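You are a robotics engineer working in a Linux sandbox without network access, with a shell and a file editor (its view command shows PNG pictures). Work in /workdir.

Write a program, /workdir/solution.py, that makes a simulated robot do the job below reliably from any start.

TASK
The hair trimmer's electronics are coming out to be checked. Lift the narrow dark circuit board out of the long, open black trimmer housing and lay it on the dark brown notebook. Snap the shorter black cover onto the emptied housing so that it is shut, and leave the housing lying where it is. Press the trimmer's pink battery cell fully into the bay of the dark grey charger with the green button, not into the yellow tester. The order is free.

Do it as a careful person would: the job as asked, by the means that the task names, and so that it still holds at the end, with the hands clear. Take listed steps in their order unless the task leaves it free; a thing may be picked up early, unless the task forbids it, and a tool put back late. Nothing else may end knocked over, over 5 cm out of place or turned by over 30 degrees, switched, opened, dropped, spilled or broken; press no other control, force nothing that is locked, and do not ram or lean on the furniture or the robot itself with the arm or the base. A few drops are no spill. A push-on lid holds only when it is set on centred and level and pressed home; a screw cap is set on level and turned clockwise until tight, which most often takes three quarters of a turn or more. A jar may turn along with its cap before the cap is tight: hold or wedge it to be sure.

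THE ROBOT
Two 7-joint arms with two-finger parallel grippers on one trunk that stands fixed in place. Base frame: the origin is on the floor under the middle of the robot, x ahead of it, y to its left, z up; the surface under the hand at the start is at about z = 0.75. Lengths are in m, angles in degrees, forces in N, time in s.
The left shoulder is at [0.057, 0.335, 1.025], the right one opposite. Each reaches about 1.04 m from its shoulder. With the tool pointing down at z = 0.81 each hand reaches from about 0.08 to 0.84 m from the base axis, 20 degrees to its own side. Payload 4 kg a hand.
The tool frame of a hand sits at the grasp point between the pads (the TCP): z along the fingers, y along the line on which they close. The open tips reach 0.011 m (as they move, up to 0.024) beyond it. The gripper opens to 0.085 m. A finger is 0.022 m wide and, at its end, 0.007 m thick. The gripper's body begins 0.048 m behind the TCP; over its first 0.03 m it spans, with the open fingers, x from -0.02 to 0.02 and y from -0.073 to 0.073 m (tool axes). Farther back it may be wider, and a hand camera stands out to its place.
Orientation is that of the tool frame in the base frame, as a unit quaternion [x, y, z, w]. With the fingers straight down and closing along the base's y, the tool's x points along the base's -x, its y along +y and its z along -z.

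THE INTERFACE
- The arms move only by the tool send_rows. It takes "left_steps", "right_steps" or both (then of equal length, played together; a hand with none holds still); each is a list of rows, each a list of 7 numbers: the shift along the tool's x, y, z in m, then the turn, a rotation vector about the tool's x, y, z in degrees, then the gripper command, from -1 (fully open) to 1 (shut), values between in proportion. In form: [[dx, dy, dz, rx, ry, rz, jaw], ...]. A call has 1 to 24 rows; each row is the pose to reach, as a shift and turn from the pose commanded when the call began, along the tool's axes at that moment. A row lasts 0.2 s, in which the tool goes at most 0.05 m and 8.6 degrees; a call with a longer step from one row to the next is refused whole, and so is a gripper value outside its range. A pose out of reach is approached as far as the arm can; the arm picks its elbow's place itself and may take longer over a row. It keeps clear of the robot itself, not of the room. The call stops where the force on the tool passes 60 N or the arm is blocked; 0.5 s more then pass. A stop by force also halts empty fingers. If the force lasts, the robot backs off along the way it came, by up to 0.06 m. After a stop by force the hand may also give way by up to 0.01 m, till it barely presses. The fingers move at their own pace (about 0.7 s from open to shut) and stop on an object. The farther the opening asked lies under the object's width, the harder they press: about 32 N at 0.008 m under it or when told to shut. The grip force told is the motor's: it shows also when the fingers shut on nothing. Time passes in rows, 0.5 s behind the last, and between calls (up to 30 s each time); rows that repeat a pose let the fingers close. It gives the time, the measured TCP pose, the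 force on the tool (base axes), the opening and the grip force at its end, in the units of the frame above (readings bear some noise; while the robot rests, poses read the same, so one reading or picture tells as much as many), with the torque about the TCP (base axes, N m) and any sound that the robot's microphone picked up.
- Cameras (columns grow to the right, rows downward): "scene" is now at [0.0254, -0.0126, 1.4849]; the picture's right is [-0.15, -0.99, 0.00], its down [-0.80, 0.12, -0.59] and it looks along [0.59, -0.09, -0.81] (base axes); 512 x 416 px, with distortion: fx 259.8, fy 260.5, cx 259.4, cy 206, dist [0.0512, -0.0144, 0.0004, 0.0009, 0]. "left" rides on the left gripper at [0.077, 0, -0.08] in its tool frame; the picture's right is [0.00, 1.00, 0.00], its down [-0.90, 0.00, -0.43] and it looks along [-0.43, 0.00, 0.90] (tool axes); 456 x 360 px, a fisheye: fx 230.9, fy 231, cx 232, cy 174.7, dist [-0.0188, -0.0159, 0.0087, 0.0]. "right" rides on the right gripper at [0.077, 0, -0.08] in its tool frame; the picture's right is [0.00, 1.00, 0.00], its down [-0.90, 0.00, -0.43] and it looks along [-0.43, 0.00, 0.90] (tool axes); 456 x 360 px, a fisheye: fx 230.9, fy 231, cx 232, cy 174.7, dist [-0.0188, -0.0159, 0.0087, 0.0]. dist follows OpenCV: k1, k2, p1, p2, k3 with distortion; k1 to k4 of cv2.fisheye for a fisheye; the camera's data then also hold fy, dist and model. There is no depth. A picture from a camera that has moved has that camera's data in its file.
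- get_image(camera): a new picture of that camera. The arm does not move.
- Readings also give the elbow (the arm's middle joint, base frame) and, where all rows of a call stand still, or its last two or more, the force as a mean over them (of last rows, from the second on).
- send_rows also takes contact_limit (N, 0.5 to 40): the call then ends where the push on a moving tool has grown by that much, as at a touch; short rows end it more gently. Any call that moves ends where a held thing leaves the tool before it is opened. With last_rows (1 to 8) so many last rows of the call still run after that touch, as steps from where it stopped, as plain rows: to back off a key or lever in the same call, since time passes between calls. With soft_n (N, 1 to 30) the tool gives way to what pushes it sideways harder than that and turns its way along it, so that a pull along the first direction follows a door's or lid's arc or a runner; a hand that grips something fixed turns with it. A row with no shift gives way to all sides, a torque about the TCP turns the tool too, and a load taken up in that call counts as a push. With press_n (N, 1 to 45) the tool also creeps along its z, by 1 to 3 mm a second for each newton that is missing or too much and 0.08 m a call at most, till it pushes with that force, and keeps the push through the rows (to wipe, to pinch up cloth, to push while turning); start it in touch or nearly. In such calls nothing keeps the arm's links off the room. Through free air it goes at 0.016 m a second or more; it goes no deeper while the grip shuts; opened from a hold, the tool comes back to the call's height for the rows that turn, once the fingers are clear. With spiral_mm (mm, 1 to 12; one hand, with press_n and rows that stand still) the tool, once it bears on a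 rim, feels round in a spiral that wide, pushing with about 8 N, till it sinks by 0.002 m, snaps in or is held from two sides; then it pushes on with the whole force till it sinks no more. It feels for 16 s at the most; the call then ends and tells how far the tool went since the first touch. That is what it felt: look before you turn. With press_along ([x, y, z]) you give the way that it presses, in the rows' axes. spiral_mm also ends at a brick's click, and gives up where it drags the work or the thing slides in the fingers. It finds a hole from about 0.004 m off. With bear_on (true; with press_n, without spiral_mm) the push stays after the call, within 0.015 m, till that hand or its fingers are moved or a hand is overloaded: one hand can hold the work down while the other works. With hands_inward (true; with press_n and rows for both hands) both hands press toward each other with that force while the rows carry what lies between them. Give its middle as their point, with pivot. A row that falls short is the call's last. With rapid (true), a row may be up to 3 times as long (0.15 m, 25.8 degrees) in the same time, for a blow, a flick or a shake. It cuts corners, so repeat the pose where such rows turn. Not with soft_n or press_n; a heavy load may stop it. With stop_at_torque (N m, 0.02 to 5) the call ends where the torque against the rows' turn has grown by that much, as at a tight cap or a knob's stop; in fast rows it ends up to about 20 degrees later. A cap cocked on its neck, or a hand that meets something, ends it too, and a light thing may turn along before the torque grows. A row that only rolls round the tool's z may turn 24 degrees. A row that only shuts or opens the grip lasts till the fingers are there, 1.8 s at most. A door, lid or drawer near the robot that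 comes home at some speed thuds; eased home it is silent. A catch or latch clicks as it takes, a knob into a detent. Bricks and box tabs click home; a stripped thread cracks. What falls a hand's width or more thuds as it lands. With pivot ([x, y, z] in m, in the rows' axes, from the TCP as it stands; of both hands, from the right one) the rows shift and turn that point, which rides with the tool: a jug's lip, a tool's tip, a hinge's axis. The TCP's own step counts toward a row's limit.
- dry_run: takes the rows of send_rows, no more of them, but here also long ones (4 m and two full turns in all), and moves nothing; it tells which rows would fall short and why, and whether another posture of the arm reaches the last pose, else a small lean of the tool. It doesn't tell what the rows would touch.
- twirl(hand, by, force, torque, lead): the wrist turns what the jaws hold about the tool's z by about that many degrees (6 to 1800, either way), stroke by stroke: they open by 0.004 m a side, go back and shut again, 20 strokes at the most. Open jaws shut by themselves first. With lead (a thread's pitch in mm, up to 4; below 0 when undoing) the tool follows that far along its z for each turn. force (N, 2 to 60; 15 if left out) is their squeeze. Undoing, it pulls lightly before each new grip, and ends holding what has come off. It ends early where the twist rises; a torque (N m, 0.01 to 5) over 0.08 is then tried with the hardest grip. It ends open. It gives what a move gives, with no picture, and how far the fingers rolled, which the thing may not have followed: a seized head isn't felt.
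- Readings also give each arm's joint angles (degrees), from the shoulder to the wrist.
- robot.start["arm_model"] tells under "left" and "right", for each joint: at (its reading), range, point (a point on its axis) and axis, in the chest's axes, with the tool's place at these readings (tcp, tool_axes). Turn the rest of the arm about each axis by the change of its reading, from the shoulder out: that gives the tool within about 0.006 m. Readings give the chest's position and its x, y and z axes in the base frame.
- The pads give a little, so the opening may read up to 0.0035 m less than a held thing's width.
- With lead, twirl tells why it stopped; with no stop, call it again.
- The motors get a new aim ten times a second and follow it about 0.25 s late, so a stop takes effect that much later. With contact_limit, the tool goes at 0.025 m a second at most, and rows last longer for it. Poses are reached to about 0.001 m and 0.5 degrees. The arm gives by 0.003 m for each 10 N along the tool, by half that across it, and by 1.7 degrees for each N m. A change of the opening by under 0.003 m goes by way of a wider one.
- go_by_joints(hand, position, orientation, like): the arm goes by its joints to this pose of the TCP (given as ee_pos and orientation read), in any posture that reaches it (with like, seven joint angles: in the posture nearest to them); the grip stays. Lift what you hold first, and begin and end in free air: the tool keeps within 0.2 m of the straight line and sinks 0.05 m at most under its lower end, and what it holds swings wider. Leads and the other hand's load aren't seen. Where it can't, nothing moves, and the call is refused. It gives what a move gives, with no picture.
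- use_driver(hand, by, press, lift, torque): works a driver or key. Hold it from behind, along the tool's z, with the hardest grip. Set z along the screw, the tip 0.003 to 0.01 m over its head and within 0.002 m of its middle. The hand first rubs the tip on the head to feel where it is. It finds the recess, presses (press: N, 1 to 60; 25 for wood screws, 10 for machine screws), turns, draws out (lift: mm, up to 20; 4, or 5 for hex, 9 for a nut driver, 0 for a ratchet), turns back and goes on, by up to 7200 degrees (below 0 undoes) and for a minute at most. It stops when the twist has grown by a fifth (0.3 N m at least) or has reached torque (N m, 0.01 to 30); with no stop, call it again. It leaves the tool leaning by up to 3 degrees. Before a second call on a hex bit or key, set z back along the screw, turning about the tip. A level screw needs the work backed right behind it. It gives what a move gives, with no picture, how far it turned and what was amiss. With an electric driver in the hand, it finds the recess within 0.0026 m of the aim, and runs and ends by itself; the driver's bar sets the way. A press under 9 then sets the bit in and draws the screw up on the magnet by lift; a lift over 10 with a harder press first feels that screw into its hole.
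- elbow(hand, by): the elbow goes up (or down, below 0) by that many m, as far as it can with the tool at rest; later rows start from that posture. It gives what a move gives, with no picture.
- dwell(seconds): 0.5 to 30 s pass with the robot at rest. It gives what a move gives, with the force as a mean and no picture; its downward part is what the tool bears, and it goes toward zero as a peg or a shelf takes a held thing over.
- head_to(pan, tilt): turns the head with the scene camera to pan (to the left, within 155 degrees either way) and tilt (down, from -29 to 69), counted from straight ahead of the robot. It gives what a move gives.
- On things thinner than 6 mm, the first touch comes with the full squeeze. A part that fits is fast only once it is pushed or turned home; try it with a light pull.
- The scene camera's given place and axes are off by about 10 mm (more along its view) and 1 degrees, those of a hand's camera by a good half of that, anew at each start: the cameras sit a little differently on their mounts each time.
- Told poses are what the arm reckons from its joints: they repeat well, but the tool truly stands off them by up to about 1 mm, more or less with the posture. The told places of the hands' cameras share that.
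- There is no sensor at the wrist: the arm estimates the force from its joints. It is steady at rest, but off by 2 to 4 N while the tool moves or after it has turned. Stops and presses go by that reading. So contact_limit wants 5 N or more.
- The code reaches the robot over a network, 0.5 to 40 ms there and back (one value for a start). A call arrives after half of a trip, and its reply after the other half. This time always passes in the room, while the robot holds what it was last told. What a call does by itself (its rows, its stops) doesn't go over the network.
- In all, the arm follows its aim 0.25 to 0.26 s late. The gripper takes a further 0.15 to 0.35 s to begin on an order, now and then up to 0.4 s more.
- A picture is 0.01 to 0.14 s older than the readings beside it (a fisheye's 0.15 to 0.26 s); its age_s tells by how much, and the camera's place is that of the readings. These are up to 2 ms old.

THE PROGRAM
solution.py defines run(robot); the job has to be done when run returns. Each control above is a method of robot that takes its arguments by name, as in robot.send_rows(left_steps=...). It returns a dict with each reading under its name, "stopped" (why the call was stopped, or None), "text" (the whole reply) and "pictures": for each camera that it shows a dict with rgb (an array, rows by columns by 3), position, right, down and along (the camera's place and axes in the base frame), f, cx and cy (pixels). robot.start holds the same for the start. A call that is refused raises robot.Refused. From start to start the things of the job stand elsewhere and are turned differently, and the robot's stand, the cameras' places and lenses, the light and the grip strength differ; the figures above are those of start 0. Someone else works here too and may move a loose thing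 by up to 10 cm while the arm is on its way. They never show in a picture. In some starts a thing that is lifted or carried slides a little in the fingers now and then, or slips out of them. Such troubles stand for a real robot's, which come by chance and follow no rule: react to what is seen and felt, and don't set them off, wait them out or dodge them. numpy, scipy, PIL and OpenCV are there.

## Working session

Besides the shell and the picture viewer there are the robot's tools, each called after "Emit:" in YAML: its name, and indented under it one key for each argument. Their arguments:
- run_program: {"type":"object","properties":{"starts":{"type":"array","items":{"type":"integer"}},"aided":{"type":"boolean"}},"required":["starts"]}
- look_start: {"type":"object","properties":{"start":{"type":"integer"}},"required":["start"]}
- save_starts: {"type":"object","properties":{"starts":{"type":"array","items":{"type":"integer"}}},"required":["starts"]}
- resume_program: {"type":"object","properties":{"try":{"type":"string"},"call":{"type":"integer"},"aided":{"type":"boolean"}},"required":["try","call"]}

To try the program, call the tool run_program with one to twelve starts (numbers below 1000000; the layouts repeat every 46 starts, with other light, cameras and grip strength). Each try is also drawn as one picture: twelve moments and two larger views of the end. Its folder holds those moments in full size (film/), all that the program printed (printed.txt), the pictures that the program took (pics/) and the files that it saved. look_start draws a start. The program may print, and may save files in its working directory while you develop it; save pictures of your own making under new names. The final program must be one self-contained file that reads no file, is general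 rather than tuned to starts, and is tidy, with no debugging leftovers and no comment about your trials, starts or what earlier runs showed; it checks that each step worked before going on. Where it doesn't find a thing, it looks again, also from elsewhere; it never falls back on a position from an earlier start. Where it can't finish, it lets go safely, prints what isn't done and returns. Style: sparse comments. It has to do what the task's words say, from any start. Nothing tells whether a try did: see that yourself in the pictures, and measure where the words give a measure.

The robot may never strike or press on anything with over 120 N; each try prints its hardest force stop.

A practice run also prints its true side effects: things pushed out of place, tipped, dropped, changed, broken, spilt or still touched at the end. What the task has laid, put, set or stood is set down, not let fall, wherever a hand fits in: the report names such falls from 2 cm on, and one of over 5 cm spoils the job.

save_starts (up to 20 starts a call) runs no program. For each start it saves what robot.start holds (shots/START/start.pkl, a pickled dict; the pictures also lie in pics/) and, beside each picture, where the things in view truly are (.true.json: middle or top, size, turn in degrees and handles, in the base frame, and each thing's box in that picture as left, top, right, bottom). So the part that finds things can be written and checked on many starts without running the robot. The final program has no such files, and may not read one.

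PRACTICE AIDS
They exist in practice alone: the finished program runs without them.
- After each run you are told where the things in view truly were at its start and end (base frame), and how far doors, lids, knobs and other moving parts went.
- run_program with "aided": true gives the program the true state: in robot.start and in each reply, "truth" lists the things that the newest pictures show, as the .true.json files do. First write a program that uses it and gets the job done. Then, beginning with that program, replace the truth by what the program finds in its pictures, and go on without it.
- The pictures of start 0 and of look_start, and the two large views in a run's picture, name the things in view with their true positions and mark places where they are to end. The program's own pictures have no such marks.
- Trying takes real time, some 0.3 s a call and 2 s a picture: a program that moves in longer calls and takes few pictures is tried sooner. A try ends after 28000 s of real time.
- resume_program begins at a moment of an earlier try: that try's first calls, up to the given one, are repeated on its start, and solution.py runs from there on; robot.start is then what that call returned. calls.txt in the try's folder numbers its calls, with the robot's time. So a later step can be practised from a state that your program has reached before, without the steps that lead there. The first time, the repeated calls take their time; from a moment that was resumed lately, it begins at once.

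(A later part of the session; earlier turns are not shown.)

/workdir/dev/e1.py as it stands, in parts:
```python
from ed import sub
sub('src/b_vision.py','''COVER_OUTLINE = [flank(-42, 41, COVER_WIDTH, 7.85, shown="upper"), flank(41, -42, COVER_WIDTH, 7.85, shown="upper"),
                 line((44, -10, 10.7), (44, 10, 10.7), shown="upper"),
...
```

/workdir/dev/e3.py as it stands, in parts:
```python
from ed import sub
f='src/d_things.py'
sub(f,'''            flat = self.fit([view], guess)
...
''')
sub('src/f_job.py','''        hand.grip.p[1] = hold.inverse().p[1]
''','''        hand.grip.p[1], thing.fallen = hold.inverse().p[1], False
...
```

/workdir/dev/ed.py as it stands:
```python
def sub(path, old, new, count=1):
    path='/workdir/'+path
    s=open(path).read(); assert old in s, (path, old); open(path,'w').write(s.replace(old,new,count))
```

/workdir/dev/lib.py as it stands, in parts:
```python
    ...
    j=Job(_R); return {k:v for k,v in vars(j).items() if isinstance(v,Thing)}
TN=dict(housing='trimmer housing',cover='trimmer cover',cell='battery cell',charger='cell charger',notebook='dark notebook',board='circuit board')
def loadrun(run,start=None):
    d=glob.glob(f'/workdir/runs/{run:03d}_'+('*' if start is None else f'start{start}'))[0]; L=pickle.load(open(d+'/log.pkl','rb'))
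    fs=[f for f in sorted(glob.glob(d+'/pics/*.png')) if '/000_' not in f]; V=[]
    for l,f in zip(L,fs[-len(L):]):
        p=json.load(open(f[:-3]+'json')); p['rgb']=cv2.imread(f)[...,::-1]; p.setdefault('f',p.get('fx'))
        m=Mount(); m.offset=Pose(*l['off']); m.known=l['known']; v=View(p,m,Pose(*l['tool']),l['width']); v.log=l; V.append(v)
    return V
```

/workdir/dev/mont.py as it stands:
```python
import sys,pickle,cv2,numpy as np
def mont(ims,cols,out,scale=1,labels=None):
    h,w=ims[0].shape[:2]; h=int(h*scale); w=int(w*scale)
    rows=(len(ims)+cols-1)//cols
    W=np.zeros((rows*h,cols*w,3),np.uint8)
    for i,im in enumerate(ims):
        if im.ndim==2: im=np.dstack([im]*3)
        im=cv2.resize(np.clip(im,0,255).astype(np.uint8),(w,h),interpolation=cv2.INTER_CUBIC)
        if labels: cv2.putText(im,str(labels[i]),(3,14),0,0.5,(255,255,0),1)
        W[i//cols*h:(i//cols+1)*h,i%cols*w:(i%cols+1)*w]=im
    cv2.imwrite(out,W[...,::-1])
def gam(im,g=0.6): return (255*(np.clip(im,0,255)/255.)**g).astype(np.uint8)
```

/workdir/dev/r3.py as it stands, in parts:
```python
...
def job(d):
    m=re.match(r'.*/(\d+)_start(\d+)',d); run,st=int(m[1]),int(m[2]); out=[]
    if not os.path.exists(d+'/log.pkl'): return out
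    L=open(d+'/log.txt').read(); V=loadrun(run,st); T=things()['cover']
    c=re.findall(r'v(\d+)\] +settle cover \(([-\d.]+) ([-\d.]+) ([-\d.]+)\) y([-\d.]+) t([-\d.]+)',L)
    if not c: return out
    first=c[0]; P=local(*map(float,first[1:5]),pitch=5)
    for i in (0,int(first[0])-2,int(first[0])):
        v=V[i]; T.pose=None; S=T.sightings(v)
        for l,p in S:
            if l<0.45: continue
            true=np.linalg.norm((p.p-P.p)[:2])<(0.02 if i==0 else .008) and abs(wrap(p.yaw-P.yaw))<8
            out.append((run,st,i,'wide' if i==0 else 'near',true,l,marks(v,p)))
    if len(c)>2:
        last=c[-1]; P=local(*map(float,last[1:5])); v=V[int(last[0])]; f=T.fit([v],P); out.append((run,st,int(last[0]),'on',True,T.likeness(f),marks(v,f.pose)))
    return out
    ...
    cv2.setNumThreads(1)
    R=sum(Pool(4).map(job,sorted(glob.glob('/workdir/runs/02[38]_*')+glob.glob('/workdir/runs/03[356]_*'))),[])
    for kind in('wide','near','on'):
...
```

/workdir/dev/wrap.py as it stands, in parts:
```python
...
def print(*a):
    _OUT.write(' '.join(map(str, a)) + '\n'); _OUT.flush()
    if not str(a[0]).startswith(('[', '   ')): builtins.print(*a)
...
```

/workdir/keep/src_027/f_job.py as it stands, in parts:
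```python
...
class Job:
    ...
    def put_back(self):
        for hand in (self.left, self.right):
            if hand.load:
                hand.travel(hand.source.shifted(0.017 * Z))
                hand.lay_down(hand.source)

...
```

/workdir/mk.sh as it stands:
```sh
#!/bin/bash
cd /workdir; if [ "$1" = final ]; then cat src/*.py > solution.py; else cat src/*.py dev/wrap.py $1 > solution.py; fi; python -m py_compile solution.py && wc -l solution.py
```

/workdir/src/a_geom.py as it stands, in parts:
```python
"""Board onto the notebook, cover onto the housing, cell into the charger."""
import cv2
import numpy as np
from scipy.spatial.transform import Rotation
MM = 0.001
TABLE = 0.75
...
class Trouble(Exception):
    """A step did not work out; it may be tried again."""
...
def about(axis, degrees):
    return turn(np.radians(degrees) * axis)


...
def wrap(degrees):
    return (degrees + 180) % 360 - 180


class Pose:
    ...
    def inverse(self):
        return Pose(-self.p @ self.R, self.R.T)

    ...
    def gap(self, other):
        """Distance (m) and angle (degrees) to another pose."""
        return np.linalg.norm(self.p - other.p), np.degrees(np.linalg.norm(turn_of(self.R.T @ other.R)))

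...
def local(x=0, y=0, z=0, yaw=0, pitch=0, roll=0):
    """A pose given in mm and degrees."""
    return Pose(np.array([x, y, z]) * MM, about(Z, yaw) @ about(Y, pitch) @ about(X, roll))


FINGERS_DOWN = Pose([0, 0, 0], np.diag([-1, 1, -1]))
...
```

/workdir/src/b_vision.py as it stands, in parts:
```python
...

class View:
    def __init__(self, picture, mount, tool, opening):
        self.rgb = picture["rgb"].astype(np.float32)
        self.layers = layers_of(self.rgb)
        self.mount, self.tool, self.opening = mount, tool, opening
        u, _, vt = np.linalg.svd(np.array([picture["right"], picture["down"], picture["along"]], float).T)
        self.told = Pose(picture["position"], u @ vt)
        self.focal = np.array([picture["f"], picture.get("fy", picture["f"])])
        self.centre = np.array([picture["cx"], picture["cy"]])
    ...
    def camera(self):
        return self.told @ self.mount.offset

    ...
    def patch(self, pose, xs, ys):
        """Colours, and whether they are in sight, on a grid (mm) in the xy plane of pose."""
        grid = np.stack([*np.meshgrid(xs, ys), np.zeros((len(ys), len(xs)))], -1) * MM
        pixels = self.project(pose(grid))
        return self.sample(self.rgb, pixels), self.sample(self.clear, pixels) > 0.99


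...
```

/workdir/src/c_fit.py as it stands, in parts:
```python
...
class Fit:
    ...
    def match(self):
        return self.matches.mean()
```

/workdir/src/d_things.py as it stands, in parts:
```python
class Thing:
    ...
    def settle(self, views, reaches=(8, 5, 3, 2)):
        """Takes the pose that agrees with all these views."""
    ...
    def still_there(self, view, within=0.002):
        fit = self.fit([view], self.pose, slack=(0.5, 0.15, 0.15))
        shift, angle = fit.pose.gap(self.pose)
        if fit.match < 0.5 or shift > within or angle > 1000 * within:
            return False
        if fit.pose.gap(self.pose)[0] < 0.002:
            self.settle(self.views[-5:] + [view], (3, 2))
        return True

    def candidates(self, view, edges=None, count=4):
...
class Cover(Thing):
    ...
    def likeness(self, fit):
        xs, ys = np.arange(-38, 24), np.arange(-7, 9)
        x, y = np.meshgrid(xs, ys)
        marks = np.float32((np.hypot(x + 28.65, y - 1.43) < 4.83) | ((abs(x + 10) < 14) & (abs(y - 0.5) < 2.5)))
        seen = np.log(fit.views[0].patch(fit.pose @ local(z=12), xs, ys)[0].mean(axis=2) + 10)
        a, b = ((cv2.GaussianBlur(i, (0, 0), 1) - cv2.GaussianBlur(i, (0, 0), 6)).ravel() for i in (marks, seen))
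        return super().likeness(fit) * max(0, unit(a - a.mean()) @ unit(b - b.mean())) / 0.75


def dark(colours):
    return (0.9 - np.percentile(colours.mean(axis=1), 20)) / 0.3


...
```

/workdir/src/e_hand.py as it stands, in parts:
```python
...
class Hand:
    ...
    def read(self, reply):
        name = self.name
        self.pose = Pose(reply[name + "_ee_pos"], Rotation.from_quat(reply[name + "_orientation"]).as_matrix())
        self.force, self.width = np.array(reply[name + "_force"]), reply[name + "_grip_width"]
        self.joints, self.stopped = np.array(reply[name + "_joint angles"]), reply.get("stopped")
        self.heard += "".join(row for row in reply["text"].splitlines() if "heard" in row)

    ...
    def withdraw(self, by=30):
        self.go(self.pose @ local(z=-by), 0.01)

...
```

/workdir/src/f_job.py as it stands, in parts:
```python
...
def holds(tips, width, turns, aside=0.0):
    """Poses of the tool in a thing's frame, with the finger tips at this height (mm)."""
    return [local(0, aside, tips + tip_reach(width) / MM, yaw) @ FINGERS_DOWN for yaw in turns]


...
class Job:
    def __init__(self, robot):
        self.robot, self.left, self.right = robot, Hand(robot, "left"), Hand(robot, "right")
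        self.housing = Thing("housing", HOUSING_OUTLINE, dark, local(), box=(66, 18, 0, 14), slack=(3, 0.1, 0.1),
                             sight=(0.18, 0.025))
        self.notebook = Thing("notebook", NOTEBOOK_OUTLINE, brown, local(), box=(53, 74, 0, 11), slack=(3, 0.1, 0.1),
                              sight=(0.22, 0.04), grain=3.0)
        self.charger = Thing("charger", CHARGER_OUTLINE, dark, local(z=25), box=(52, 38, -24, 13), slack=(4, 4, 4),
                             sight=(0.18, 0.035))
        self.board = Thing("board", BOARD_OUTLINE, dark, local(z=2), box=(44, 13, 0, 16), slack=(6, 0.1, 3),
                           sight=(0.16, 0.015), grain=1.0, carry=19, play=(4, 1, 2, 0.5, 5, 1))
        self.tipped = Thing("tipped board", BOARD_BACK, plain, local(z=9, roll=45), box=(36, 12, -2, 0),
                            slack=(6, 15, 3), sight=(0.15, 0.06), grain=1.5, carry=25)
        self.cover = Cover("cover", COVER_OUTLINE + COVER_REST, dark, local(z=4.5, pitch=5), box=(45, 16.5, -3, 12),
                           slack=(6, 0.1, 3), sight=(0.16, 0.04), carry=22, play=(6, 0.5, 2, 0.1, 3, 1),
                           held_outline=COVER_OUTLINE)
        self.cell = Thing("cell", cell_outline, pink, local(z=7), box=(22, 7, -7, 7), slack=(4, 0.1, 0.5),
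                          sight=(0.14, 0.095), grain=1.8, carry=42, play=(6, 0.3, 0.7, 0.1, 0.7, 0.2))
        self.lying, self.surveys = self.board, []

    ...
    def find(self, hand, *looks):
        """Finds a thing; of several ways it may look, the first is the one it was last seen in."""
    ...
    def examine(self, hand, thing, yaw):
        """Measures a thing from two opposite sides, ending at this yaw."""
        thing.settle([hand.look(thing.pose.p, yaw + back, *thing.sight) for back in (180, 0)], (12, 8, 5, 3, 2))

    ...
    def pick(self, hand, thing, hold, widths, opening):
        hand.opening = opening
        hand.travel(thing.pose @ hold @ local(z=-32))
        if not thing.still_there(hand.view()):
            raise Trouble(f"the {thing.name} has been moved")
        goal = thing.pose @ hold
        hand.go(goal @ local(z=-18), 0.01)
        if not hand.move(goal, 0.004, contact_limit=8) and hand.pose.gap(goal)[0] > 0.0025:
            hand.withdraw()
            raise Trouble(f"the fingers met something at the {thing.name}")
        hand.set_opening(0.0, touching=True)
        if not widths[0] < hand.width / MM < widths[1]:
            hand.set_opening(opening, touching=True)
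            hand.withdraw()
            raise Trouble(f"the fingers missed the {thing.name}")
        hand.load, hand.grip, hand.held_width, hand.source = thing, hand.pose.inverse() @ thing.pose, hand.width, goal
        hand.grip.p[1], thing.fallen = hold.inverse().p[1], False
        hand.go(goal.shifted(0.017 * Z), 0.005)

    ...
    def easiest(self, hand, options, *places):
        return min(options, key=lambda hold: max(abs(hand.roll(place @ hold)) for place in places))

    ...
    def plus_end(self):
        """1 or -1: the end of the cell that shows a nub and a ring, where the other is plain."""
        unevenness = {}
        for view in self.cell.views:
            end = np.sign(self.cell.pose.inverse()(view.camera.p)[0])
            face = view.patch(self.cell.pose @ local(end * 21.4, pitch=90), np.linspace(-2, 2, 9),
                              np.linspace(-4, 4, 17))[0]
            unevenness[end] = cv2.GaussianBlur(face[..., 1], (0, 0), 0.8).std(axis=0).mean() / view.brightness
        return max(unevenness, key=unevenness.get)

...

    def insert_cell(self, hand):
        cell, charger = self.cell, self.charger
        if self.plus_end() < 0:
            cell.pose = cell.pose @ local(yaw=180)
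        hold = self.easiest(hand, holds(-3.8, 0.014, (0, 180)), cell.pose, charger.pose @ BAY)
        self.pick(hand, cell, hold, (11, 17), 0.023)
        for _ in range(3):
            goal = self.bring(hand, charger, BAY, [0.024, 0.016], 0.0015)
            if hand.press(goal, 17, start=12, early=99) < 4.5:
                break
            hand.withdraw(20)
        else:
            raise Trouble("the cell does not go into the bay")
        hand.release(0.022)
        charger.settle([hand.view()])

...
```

View /workdir/dev/b.png

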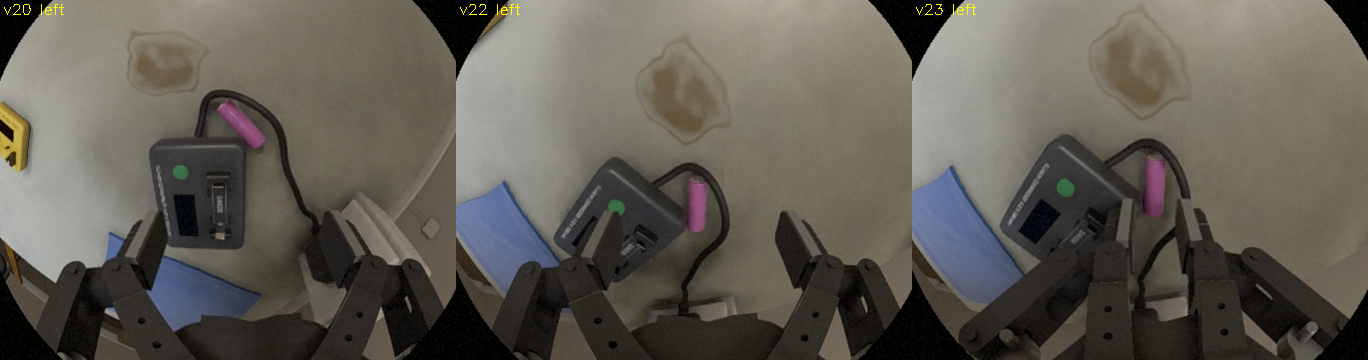

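View /workdir/dev/a.png

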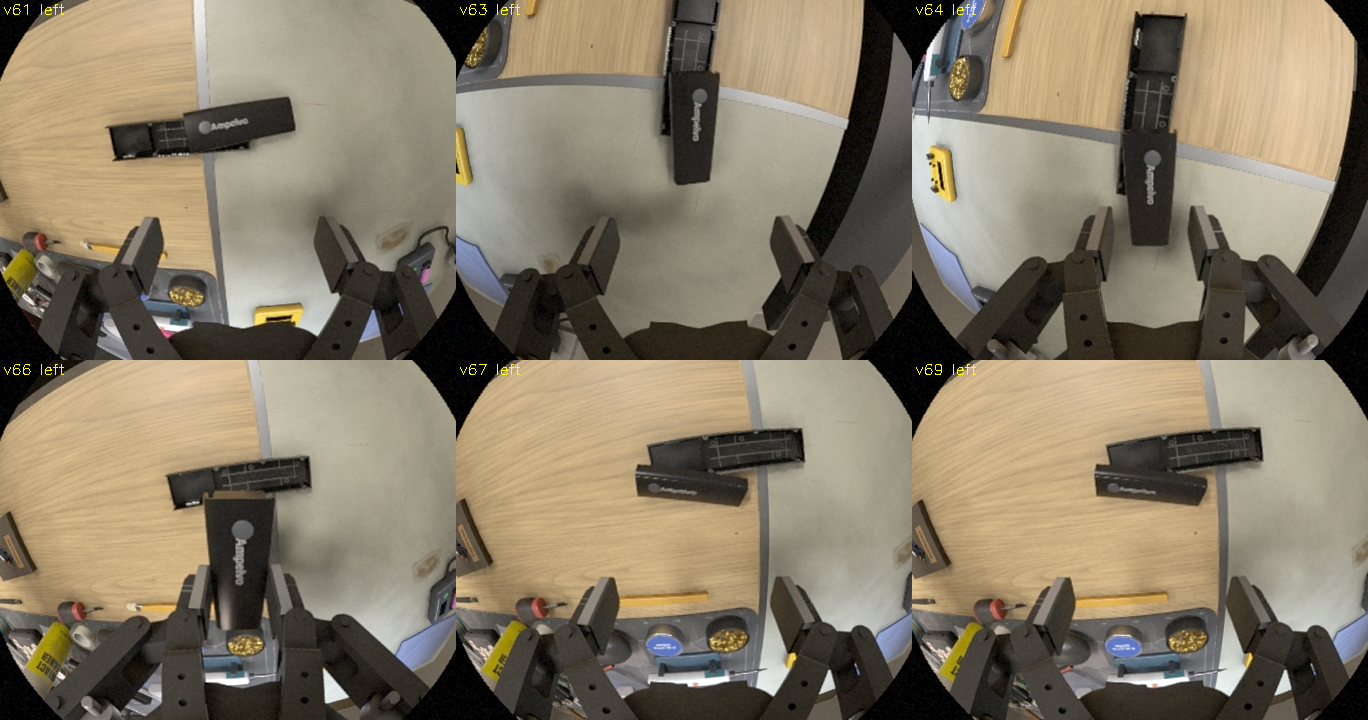

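```bash
cd /workdir && ls runs/037_start267; grep -B5 -A3 "missed" runs/037_start267/log.txt | cut -c1-160 | head -14; echo; sed -n '/DROP board/,/lay_down/p' runs/037_start268/log.txt | grep -vE "unwind|park|notebook" | cut -c1-150; echo; sed -n '/DROP cover/,$p' runs/037_start274/log.txt | grep -vE "unwind|park" | cut -c1-190; echo; sed -n '/DROP cover/,/Setback: the hous/p' runs/037_start272/log.txt | grep -vE "unwind|park" | cut -c1-150; echo; grep -H " NO " runs/0{23,28,33,35,36,37}*/log.txt | cut -c6-120
```

```text
calls.txt
film
film.png
log.pkl
log.txt
pics
printed.txt
solution.py
[222 v38] confirm notebook True from (385.5 -366.5 750.8) y134.5 t0.0 -> (381.0 -364.3 750.9) y134.4 t0.0 [1.0, 1.0, 0.45]
[226 v39] confirm board True from (419.8 75.7 751.9) y91.3 t0.1 -> (419.9 75.6 752.2) y91.3 t0.3 [0.89, 0.89, 0.29]
[238 v41]    settle board (420.0 75.5 752.3) y91.3 t1.1 m[0.95, 0.95] sh0.22
[243 v42]    settle board (419.9 75.8 752.3) y91.4 t0.9 m[0.96, 0.95, 0.73] sh0.66
[246 v42]    right stopped=stopped in row 3 (right hand): the held thing left the tool; the commanded pose is now the measured one [] at (419.3 77.4 786.3) y1.6
[248 v42] pick FAILED the fingers missed the board
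Setback: the fingers missed the board.
[249 v42]    park left range [[-18.0, 0.0, -41.0, 29.0, -45.0, 17.0, -101.0], [78.0, 59.0, 55.0, 133.0, 30.0, 101.0, 159.0]]
[249 v42] unwind right [39.0, 46.7, -17.3, 82.6, 16.2, 53.4, 120.7]
[253 v43] confirm notebook True from (381.0 -364.3 750.9) y134.4 t0.0 -> (381.2 -364.2 750.9) y134.4 t0.0 [1.0, 1.0, 1.0]

[247] DROP board 156 mm before the goal
[249 v40]    right stopped=the held thing left the tool [] at (374.5 -137.3 802.9) y-10.6 t0.2 j [10.0, 35.0, -30.0, 119.0, 32.0, 34.0, 107.0]
[249 v40] send FAILED the board slipped out of the fingers
Setback: the board slipped out of the fingers.
[264 v43] confirm board True from (375.6 -137.5 752.0) y79.6 t0.0 -> (370.9 -82.4 761.7) y89.2 t0.0 [0.81, 0.79, 0.79]
[276 v45]    settle board (370.9 -82.6 763.9) y88.9 t6.8 m[0.77, 0.68] sh0.40
[281 v46] still_there board NO (368.4 -81.7 763.8) y89.0 t6.8 m0.68
[281 v46] pick FAILED the board has been moved
Setback: the board has been moved.
[290 v48] confirm board True from (370.9 -82.6 763.9) y88.9 t6.8 -> (371.0 -82.4 762.3) y89.4 t0.0 [0.78, 0.77, 0.77]
[302 v50]    settle board (371.0 -82.8 764.7) y88.8 t8.6 m[0.78, 0.75] sh0.43
[307 v51] still_there board NO (367.6 -81.8 764.6) y88.8 t8.7 m0.67
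[307 v51] pick FAILED the board has been moved
Setback: the board has been moved.
[316 v53] confirm board True from (371.0 -82.8 764.7) y88.8 t8.6 -> (370.9 -82.4 763.0) y88.9 t0.0 [0.8, 0.78, 0.77]
[328 v55]    settle board (371.0 -82.3 762.1) y88.9 t8.7 m[0.73, 0.75] sh0.20
[333 v56]    settle board (371.0 -82.0 761.6) y88.9 t8.7 m[0.73, 0.74, 0.59] sh0.40
[337 v56] pick board w0.0484 j [22.0, 31.0, -24.0, 123.0, 38.0, 24.0, 103.0]
[341 v57]    grip board (0.4 1.0 31.1) r[-6.4, -6.1, 90.3] m0.80 w0.0484
[342 v57]    right stopped=stopped in row 4 (right hand): the force on the tool changed by as much as was asked; the commanded pose now lies on the ro
[344 v57] lay_down goal (385.5 -272.9 792.7) y-24.3 t7.8

[339] DROP cover 25 mm before the goal
[341 v57]    left stopped=the held thing left the tool [] at (370.0 22.1 799.7) y91.1 t0.1 j [57.0, 37.0, 18.0, 108.0, -18.0, 38.0, 61.0]
[341 v57] send FAILED the cover slipped out of the fingers
Setback: the cover slipped out of the fingers.
[353 v59] confirm cover True from (370.0 22.0 754.5) y90.9 t5.0 -> (355.0 72.3 758.8) y74.3 t5.0 [1.0, 1.0, 1.0]
[365 v61]    settle cover (354.9 72.5 758.3) y74.2 t24.4 m[0.94, 0.91] sh0.09
[370 v62]    settle cover (354.8 72.3 758.3) y74.1 t24.5 m[0.94, 0.91, 0.93] sh0.37
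[374 v62] pick cover w0.0323 j [77.0, 33.0, 31.0, 140.0, 13.0, -9.0, 40.0]
[378 v63]    grip cover (0.4 -0.1 25.1) r[0.1, -0.3, 0.1] m1.00 w0.0323
[378 v63]    settle housing (370.6 -0.0 749.6) y90.8 t0.0 m[0.74, 0.91, 1.0] sh0.24
[390 v63] press short 1.4 heard ''  791.9:-2 790.8:1 790.7:4 790.6:8 790.5:10 790.4:12 790.1:16 790.0:18 789.8:22 789.5:24
[404 v65]    settle cover (371.1 22.0 766.1) y91.3 t1.0 m[0.77, 0.92] sh0.46
   misfit cover 1.1 4.0 (0.0 -0.8 3.2) r[-0.1, 1.0, 0.4]
Setback: the cover has not snapped on.
[415 v67] confirm cover True from (371.1 22.0 766.1) y91.3 t1.0 -> (370.8 21.4 766.4) y91.0 t1.8 [0.96, 0.96, 0.96]
[427 v69]    settle cover (371.1 22.0 766.3) y91.2 t0.8 m[0.76, 0.89] sh0.34
   misfit cover 1.1 4.0 (-0.0 -0.8 3.4) r[-0.1, 0.8, 0.4]
[432 v70]    settle cover (371.1 21.9 765.9) y91.2 t0.3 m[0.77, 0.9, 0.85] sh0.33
[436 v70] pick cover w0.0323 j [46.0, 36.0, 2.0, 107.0, -3.0, 37.0, 47.0]
[439 v71]    grip cover (0.3 0.1 25.2) r[-0.1, -0.4, -0.0] m1.00 w0.0323
[439 v71]    settle housing (370.7 -0.1 749.7) y90.8 t0.0 m[0.74, 0.91, 1.0, 1.0] sh0.26
[447 v71]    left stopped=None ['heard: snap'] at (371.3 22.2 788.7) y90.8 t0.8 j [45.0, 38.0, 2.0, 108.0, -3.0, 34.0, 48.0]
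[450 v71] press short 0.4 heard 'heard: snap'  791.2:1 790.8:1 790.8:4 790.4:7 790.1:9 789.6:12 788.7:13 788.6:15 788.6:19
[464 v73]    settle cover (371.0 22.0 764.0) y91.2 t0.2 m[0.79, 0.9] sh0.26
   misfit cover 0.9 1.2 (0.1 -0.6 1.0) r[-0.1, 0.2, 0.4]
All three steps are done.

[342] DROP cover 6 mm before the goal
[344 v56]    left stopped=the held thing left the tool [] at (370.1 74.2 801.9) y92.3 t0.4 j [45.0, 34.0, 8.0, 114.0, -8.0, 33.0, 57.0]
[344 v56] send FAILED the cover slipped out of the fingers
Setback: the cover slipped out of the fingers.
[356 v58] confirm cover True from (369.9 74.5 754.5) y92.6 t5.0 -> (353.3 111.4 760.7) y79.8 t5.0 [1.08, 1.08, 1.08]
[368 v60]    settle cover (353.2 111.4 760.0) y79.7 t27.3 m[0.87, 0.87] sh0.17
[371 v60]    left stopped=None ['left hand out of reach, approached as far as the arm can: row 2 (row 2: joint 4 at its end (1 is at the shoulder); sh
[374 v61]    settle cover (353.0 111.4 759.9) y79.6 t27.3 m[0.87, 0.87, 0.88] sh0.47
[378 v61] pick cover w0.0325 j [6.0, 71.0, -84.0, 144.0, 101.0, 92.0, -50.0]
[381 v62]    grip cover (-0.0 0.5 25.3) r[0.1, -0.4, -0.2] m0.95 w0.0325
[381 v62] still_there housing NO (372.9 51.9 751.4) y91.5 t0.0 m0.90
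[384 v63]    grip cover (1.6 0.5 23.5) r[0.1, 0.2, -0.2] m0.86 w0.0325
[384 v63] confirm housing True from (371.2 52.5 751.3) y92.4 t0.0 -> (372.9 51.8 751.0) y91.5 t0.0 [0.98, 0.98, 0.89]
[388 v64]    grip cover (1.7 -0.4 23.9) r[0.1, 0.6, 0.1] m0.95 w0.0325
[392 v65]    grip cover (0.9 0.5 23.9) r[0.0, 0.5, -0.1] m0.95 w0.0325
[392 v65]    settle housing (373.5 51.8 751.4) y92.7 t0.0 m[0.86, 0.52] sh0.36
[395 v66]    grip cover (0.3 0.5 24.9) r[0.0, -0.1, -0.2] m1.00 w0.0325
[395 v66] settle FAILED the housing does not look the same from all sides
[395 v66] still_there FAILED the housing does not look the same from all sides
Setback: the housing does not look the same from all sides.

028_start23/log.txt:[87 v17] still_there charger NO (598.4 355.4 779.4) y-131.9 t3.6 m1.00
037_start268/log.txt:[281 v46] still_there board NO (368.4 -81.7 763.8) y89.0 t6.8 m0.68
037_start268/log.txt:[307 v51] still_there board NO (367.6 -81.8 764.6) y88.8 t8.7 m0.67
037_start268/log.txt:[428 v71] still_there housing NO (369.2 -47.9 750.0) y92.4 t0.0 m0.65
037_start270/log.txt:[395 v65] still_there housing NO (371.0 49.1 750.4) y91.0 t0.0 m1.00
037_start272/log.txt:[381 v62] still_there housing NO (372.9 51.9 751.4) y91.5 t0.0 m0.90
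037_start272/log.txt:[432 v71] still_there housing NO (373.7 51.5 751.6) y91.0 t0.0 m0.90
```

```bash
cd /workdir/dev && ls ../shots | head -60 | tr '\n' ' '; ls ../shots/3 ../shots/3/pics; cat > r6.py <<'E'
from lib import *
import re,os
def truth(l):
    for f in glob.glob(f'/workdir/shots/{l}/**/*.true.json',recursive=True):
        J=json.load(open(f)); J=J if isinstance(J,list) else J.get('things',J)
        for t in J:
            if t.get('name')=='battery cell': return t
D=[]
for d in sorted(glob.glob('/workdir/runs/02[38]_*')+glob.glob('/workdir/runs/03[3567]_*')):
    m=re.match(r'.*/(\d+)_start(\d+)',d); run,st=int(m[1]),int(m[2])
    c=re.findall(r'v(\d+)\] +settle cell \(([-\d.]+) ([-\d.]+) ([-\d.]+)\) y([-\d.]+) t([-\d.]+)',open(d+'/log.txt').read())
    t=truth(st%46)
    if not c or not t: print('none',d); continue
    if not D: print(t)
    V=loadrun(run,st); i=int(c[0][0]); P=local(*map(float,c[0][1:5]))
    ty=[v for k,v in t.items() if 'turn' in k][0]
    if abs(wrap(P.yaw-ty))>90: P=P@local(yaw=180)
    if abs(wrap(P.yaw-ty))>10: print('moved',d); continue
    D.append((run,st,P,V[i-1],V[i]))
pickle.dump([(r,s,(P.p,P.R),[ (np.sign(P.inverse()(v.camera.p)[0]), v.patch(P@local(np.sign(P.inverse()(v.camera.p)[0])*21.4,pitch=90),np.linspace(-10,10,81),np.linspace(-10,10,81))[0]/v.brightness) for v in (a,b)]) for r,s,P,a,b in D],open('ends.pkl','wb'))
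ims=[];lab=[]
for r,s,P,a,b in D:
    u={}
    for view in (a,b):
        end=np.sign(P.inverse()(view.camera.p)[0])
        face=view.patch(P@local(end*21.4,pitch=90),np.linspace(-2,2,9),np.linspace(-4,4,17))[0]
        u[end]=(cv2.GaussianBlur(face[...,1],(0,0),0.8).std(axis=0).mean()/view.brightness, view.patch(P@local(end*21.4,pitch=90),np.linspace(-10,10,81),np.linspace(-10,10,81))[0])
    ims.append(gam(np.hstack([u[1][1].transpose(1,0,2),u[-1][1].transpose(1,0,2)]),0.7)); lab.append(f'{s} {u[1][0]/u[-1][0]:.1f}')
mont(ims,8,'a.png',1,lab); print(lab)
E
python r6.py
```

```text
0 1 10 103 11 12 13 131 14 15 16 17 18 19 2 20 21 22 23 24 25 26 27 28 29 3 30 31 32 33 34 35 36 37 38 39 4 40 41 42 43 44 45 46 47 48 49 5 50 51 52 53 54 55 56 57 58 59 6 7 ../shots/3:
pics
start.pkl

../shots/3/pics:
000_left.json
000_left.png
000_left.true.json
000_right.json
000_right.png
000_right.true.json
000_scene.json
000_scene.png
000_scene.true.json
{'name': 'battery cell', 'centre': [0.505, 0.352, 0.757], 'size': [0.044, 0.014, 0.014], 'yaw': 40.0, 'tilt': 0, 'foot_top_z': [0.75, 0.764], 'box': [176, 227, 183, 237]}Traceback (most recent call last):
  File "/workdir/dev/r6.py", line 16, in <module>
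    ty=[v for k,v in t.items() if 'turn' in k][0]
       ~~~~~~~~~~~~~~~~~~~~~~~~~~~~~~~~~~~~~~~^^^
IndexError: list index out of range
```

View /workdir/dev/a.png

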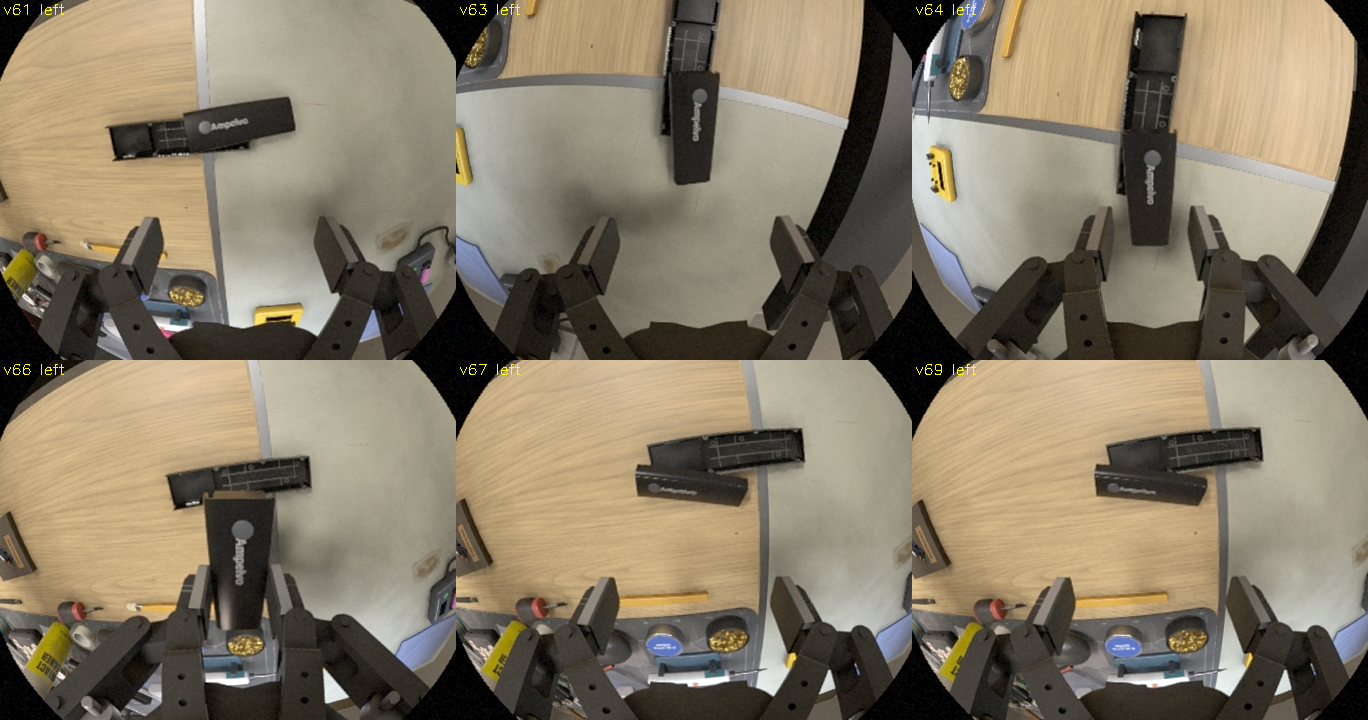

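```bash
cd /workdir/dev && sed -i "s/ty=\[v for k,v in t.items() if 'turn' in k\]\[0\]/ty=t['yaw']/" r6.py && python r6.py | tail -n +2
```

```text
none /workdir/runs/033_start138
['10 0.9', '12 6.8', '13 1.2', '14 7.4', '3 10.7', '8 3.9', '20 5.4', '22 1.8', '23 1.2', '27 4.3', '28 4.5', '35 5.0', '41 3.8', '139 6.5', '140 2.8', '142 3.0', '144 7.7', '145 3.2', '147 1.5', '153 1.9', '154 2.4', '155 5.0', '156 2.7', '157 3.3', '138 1.3', '46 1.4', '251 2.8', '254 3.7', '255 4.8', '256 7.7', '259 0.7', '260 1.2', '261 1.9', '262 4.5', '263 2.1', '264 5.8', '266 0.5', '267 1.4', '268 1.8', '270 5.3', '272 1.9', '273 3.6', '274 7.8']
```

View /workdir/dev/a.png

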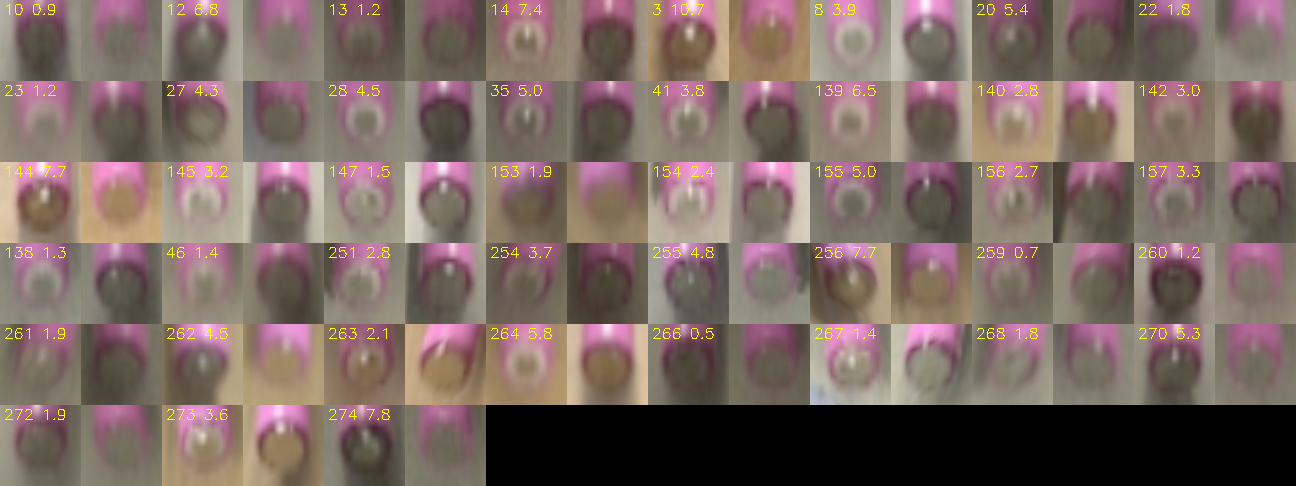

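```bash
cd /workdir/dev && cat > r7.py <<'E'
import pickle,numpy as np,cv2
D=pickle.load(open('ends.pkl','rb'))
def feat(p,x0,x1,hy,s1,s2,mode):
    g=np.log(p[...,1]+0.1)[::2,::2]  # 0.5 mm
    g=g[20-hy:21+hy,20+x0:21+x1]
    a=cv2.GaussianBlur(g,(0,0),s1)
    if mode==0: return a.std(axis=0).mean()
    if mode==1: return (a-cv2.GaussianBlur(g,(0,0),s2)).std()
    if mode==2:
        y=np.arange(-hy,hy+1); c=np.polyfit(y,a,1); return (a-np.outer(y,c[0])-c[1]).std()
    if mode==3:
        y=np.arange(-hy,hy+1); c=np.polyfit(y,a,2); return (a-np.outer(y*y,c[0])-np.outer(y,c[1])-c[2]).std()
R=[]
for x0,x1 in((-4,4),(-2,6),(0,6),(-2,8),(-6,2),(-6,6),(0,4)):
  for hy in(6,7,8,9):
    for s1 in(0.8,1.5):
      for mode,s2 in((0,0),(1,3),(2,0),(3,0)):
        r=np.array([feat(dict(e)[1],x0,x1,hy,s1,s2,mode)/feat(dict(e)[-1],x0,x1,hy,s1,s2,mode) for *_,e in D])
        R.append(((r<1).sum(),-np.sort(r)[:4].mean(),(x0,x1,hy,s1,mode),np.sort(r)[:6].round(1)))
R.sort(key=lambda r:r[:2])
for r in R[:12]: print(r)
print([r for r in R if r[2]==(-4,4,8,0.8,0)])
E
python r7.py
```

```text
(np.int64(0), np.float32(-1.567969), (-4, 4, 6, 1.5, 1), array([1.2, 1.6, 1.7, 1.8, 1.8, 1.9], dtype=float32))
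(np.int64(0), np.float32(-1.5371809), (-2, 6, 7, 1.5, 1), array([1.3, 1.6, 1.6, 1.6, 1.7, 1.7], dtype=float32))
(np.int64(0), np.float32(-1.5056638), (-2, 6, 6, 0.8, 1), array([1.5, 1.5, 1.5, 1.5, 1.7, 1.7], dtype=float32))
(np.int64(0), np.float64(-1.4954963285913276), (-2, 6, 7, 0.8, 2), array([1.1, 1.4, 1.7, 1.9, 1.9, 1.9]))
(np.int64(0), np.float32(-1.4892402), (-2, 6, 6, 1.5, 1), array([1.4, 1.5, 1.5, 1.6, 1.6, 1.6], dtype=float32))
(np.int64(0), np.float32(-1.4701928), (-2, 6, 7, 0.8, 1), array([1.4, 1.4, 1.6, 1.6, 1.6, 1.7], dtype=float32))
(np.int64(0), np.float32(-1.4611039), (-4, 4, 6, 0.8, 1), array([1.1, 1.6, 1.6, 1.6, 1.7, 1.7], dtype=float32))
(np.int64(0), np.float64(-1.4582820957926719), (-2, 8, 7, 0.8, 2), array([1.2, 1.4, 1.6, 1.7, 1.7, 1.7]))
(np.int64(0), np.float32(-1.4386582), (-4, 4, 7, 1.5, 1), array([1.2, 1.4, 1.5, 1.5, 1.6, 1.7], dtype=float32))
(np.int64(0), np.float64(-1.4102887022965551), (-4, 4, 7, 1.5, 2), array([1.1, 1.4, 1.5, 1.7, 1.7, 1.9]))
(np.int64(0), np.float64(-1.4044426699727404), (-4, 4, 6, 0.8, 2), array([1.3, 1.4, 1.4, 1.5, 1.6, 1.6]))
(np.int64(0), np.float64(-1.3693434410670142), (0, 4, 7, 0.8, 2), array([1.2, 1.3, 1.5, 1.5, 1.6, 1.9]))
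[(np.int64(5), np.float32(-0.812446), (-4, 4, 8, 0.8, 0), array([0.7, 0.8, 0.9, 0.9, 1. , 1.1], dtype=float32))]
```

```bash
cd /workdir/dev && cat > e4.py <<'E'
from ed import sub
f='src/f_job.py'
sub(f,'''            face = view.patch(self.cell.pose @ local(end * 21.4, pitch=90), np.linspace(-2, 2, 9),
                              np.linspace(-4, 4, 17))[0]
            unevenness[end] = cv2.GaussianBlur(face[..., 1], (0, 0), 0.8).std(axis=0).mean() / view.brightness
''','''            face = view.patch(self.cell.pose @ local(end * 21.4, pitch=90), np.linspace(-1.5, 2.5, 9),
                              np.linspace(-3, 3, 13))[0]
            unevenness[end] = details(face[..., 1] / view.brightness, 1.2, 3).std()
''')
sub('src/b_vision.py','''class View:''','''def details(grey, fine, coarse):
    """What stands out between two scales (pixels), alike in light and shade."""
    grey = np.log(np.float32(grey) + 0.1)
    return cv2.GaussianBlur(grey, (0, 0), fine) - cv2.GaussianBlur(grey, (0, 0), coarse)


class View:''')
f='src/d_things.py'
sub(f,'''        xs, ys = np.arange(-38, 24), np.arange(-7, 9)
        x, y = np.meshgrid(xs, ys)
        marks = np.float32((np.hypot(x + 28.65, y - 1.43) < 4.83) | ((abs(x + 10) < 14) & (abs(y - 0.5) < 2.5)))
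        seen = np.log(fit.views[0].patch(fit.pose @ local(z=12), xs, ys)[0].mean(axis=2) + 10)
        a, b = ((cv2.GaussianBlur(i, (0, 0), 1) - cv2.GaussianBlur(i, (0, 0), 6)).ravel() for i in (marks, seen))
''','''        view, xs, ys = fit.views[0], np.arange(-38, 24), np.arange(-7, 9)
        x, y = np.meshgrid(xs, ys)
        marks = (np.hypot(x + 28.65, y - 1.43) < 4.83) | ((abs(x + 10) < 14) & (abs(y - 0.5) < 2.5))
        seen = view.patch(fit.pose @ local(z=12), xs, ys)[0].mean(axis=2) / view.brightness
        a, b = details(marks, 1, 6).ravel(), details(seen, 1, 6).ravel()
''')
sub(f,'''        fit = self.fit([view], self.pose, slack=(0.5, 0.15, 0.15))
        shift, angle = fit.pose.gap(self.pose)
        if fit.match < 0.5 or shift > within or angle > 1000 * within:
            return False
        if fit.pose.gap(self.pose)[0] < 0.002:
            self.settle(self.views[-5:] + [view], (3, 2))
        return True
''','''        """Whether the thing is about where it was; a small shift that shows plainly is followed."""
        fit = self.fit([view], self.pose, slack=(0.5, 0.15, 0.15))
        shift, angle = fit.pose.gap(self.pose)
        moved = max(shift, angle * MM)
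        if fit.match < 0.5 or moved > (max(within, 0.006) if fit.match > 0.8 else within):
            return False
        if moved < min(within, 0.002):
            self.settle(self.views[-5:] + [view], (3, 2))
        else:
            self.pose, self.views = fit.pose, [view]
        return True
''')
import re
for f in('d_things','e_hand','f_job'):
    p=f'/workdir/src/{f}.py'; s=open(p).read(); open(p,'w').write(s.replace('fallen','astray'))
f='src/f_job.py'
sub(f,'''            hand.withdraw()
            raise Trouble(f"the fingers met''','''            hand.withdraw()
            thing.astray = True
            raise Trouble(f"the fingers met''')
sub(f,'''    def insert_cell(self, hand):
        cell, charger = self.cell, self.charger
''','''    def clutter(self, hold, opening):
        """How much of the bench under the open fingers is taken up by something dark."""
        goal, out = self.cell.pose @ hold, opening / 2 / MM + np.arange(16)
        ground = Pose([*goal.p[:2], TABLE], about(Z, goal.yaw))
        greys = [view.patch(ground, np.arange(-12, 13), np.r_[out, -out])[0].mean(axis=2) / view.brightness
                 for view in self.cell.views]
        return np.mean(np.max(greys, axis=0) < 0.45)

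    def free_cell(self, hand):
        """Takes a hemmed-in cell wherever there is room for the fingers, and lays it on the open bench."""
        cell = self.cell
        options = [(holds(-3.8, 0.044, (-90, 90), aside), (40, 47), 0.053) for aside in (0, 6, -6)]
        options += [([local(x) @ hold for hold in holds(-3.8, 0.014, (0, 180))], (11, 17), 0.021)
                    for x in (12, -12, 22, -22)]
        turns, widths, opening = min(options, key=lambda option: self.clutter(option[0][0], option[2]))
        self.pick(hand, cell, self.easiest(hand, turns, cell.pose), widths, opening)
        hand.source = Pose([*(self.charger.pose.p - 0.14 * X)[:2], hand.source.p[2]], hand.source.R)
        hand.put_back()

    def insert_cell(self, hand):
        cell, charger = self.cell, self.charger
        if cell.astray and cell.pose.p[2] < TABLE + 0.02 and self.clutter(FINGERS_DOWN, 0.023) > 0.03:
            self.free_cell(hand)
            self.find(hand, cell)
            self.examine(hand, cell, cell.pose.yaw)
''')
E
python e4.py; cat > r8.py <<'E'
from lib import *
import re
J=Job(_R); ims=[]
for d in sorted(glob.glob('/workdir/runs/03[67]_*')):
    m=re.match(r'.*/(\d+)_start(\d+)',d); run,st=int(m[1]),int(m[2])
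    c=re.findall(r'v(\d+)\] +settle cell \(([-\d.]+) ([-\d.]+) ([-\d.]+)\) y([-\d.]+) t([-\d.]+) m\[[\d.]+, [\d.]+\]',open(d+'/log.txt').read())
    V=loadrun(run,st)
    for k in c[:3]:
        i=int(k[0]); P=local(*map(float,k[1:5]))
        if P.p[2]>0.77: continue
        J.cell.pose,J.cell.views=P,V[i-1:i+1]
        o=[(holds(-3.8, 0.044, (-90, 90), a)[0],0.053) for a in (0,6,-6)]+[(local(x)@FINGERS_DOWN,0.021) for x in (12,-12,22,-22)]
        n=J.clutter(FINGERS_DOWN,0.023)
        print(st,i,round(n,3),[round(float(J.clutter(*x)),2) for x in o] if n>0 else '')
        if n>0: ims.append(np.vstack([gam(v.patch(Pose([*P.p[:2],TABLE],P.R),np.arange(-50,50,.5),np.arange(-50,50,.5))[0][::-1],0.7) for v in J.cell.views]))
mont(ims,7,'a.png',1)
E
python r8.py
```

```text
Traceback (most recent call last):
  File "/workdir/dev/r8.py", line 3, in <module>
    J=Job(_R); ims=[]
          ^^
NameError: name '_R' is not defined
```

View /workdir/dev/a.png

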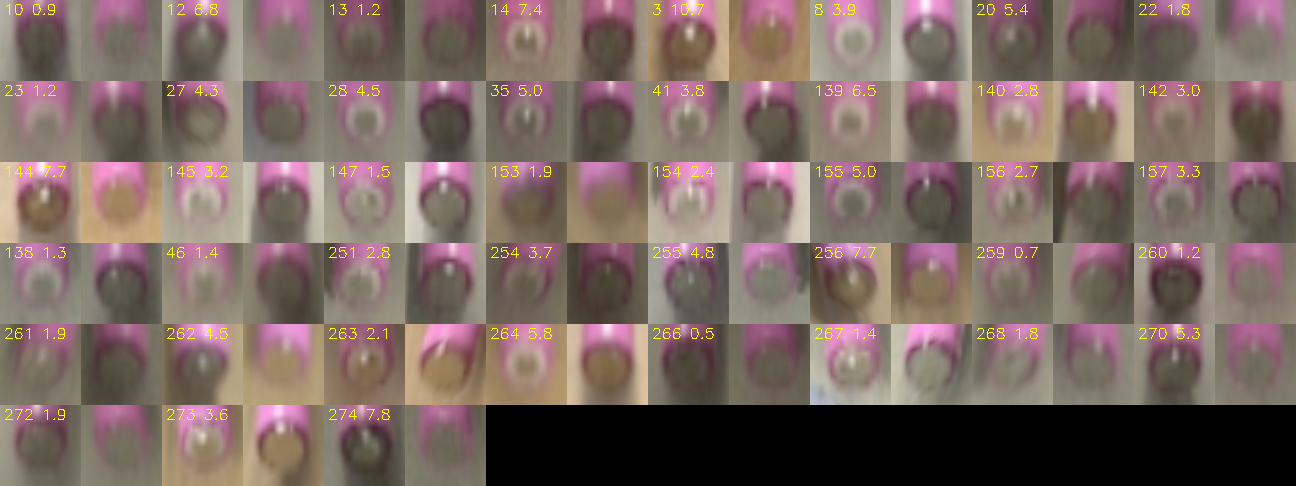

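```bash
cd /workdir/dev && sed -i 's/^import re$/import re\nfrom lib import _R/' r8.py && python r8.py
```

```text
251 13 0.0 
254 13 0.015 [0.0, 0.0, 0.0, 0.01, 0.02, 0.0, 0.01]
255 14 0.026 [0.0, 0.0, 0.0, 0.03, 0.05, 0.01, 0.03]
256 15 0.0 
259 15 0.031 [0.0, 0.0, 0.0, 0.05, 0.04, 0.02, 0.02]
260 15 0.0 
261 15 0.0 
262 15 0.0 
263 14 0.0 
264 15 0.0 
266 14 0.0 
266 22 0.329 [0.14, 0.13, 0.09, 0.62, 0.13, 0.51, 0.1]
266 29 0.282 [0.14, 0.14, 0.06, 0.61, 0.12, 0.56, 0.07]
267 15 0.0 
267 23 0.004 [0.03, 0.0, 0.12, 0.04, 0.01, 0.16, 0.0]
268 13 0.01 [0.0, 0.0, 0.0, 0.03, 0.0, 0.02, 0.0]
268 21 0.0 
270 15 0.0 
270 24 0.0 
272 14 0.0 
272 22 0.0 
273 13 0.0 
274 15 0.0 
```

View /workdir/dev/a.png

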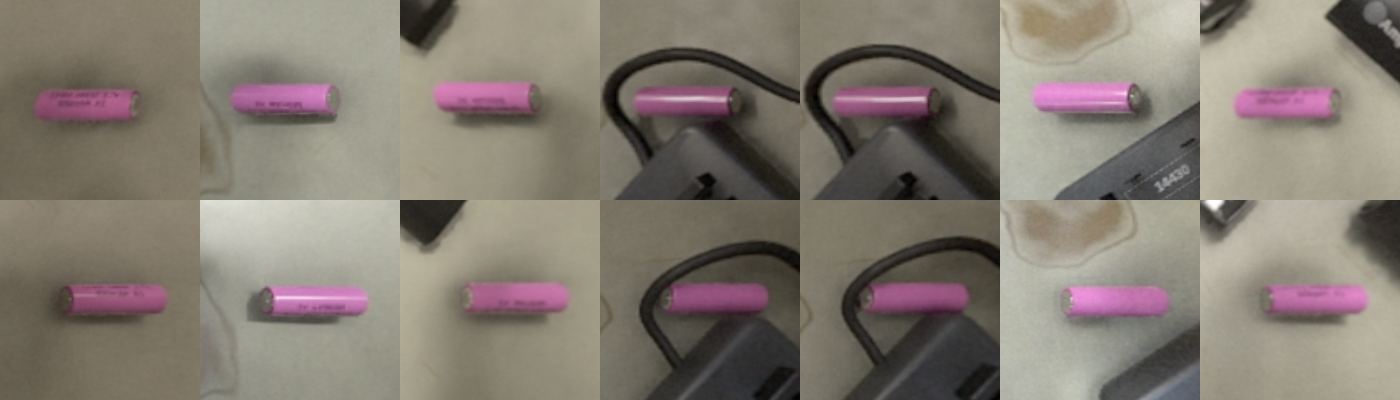

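```bash
cd /workdir/dev && cat > e5.py <<'E'
from ed import sub
f='src/f_job.py'
sub(f,"0.023) > 0.03:","0.023) > 0.06:")
sub(f,'''        turns, widths, opening = min(options, key=lambda option: self.clutter(option[0][0], option[2]))
''','''        options.sort(key=lambda option: self.clutter(option[0][0], option[2]))
        turns, widths, opening = options[next(self.choices)]
''')
sub(f,"self.lying, self.surveys = self.board, []","self.lying, self.surveys, self.choices = self.board, [], itertools.cycle(range(4))")
sub('src/a_geom.py','import cv2\n','import itertools\n\nimport cv2\n')
E
python e5.py; cat > cellonly.py <<'E'

DROP_WHAT = ('cell',)
Job.lay_board = Job.shut_housing = lambda self: None
E
cd .. && cat dev/drop.py dev/cellonly.py > dev/extra.py && ./mk.sh dev/extra.py
```

```text
1163 solution.py
```

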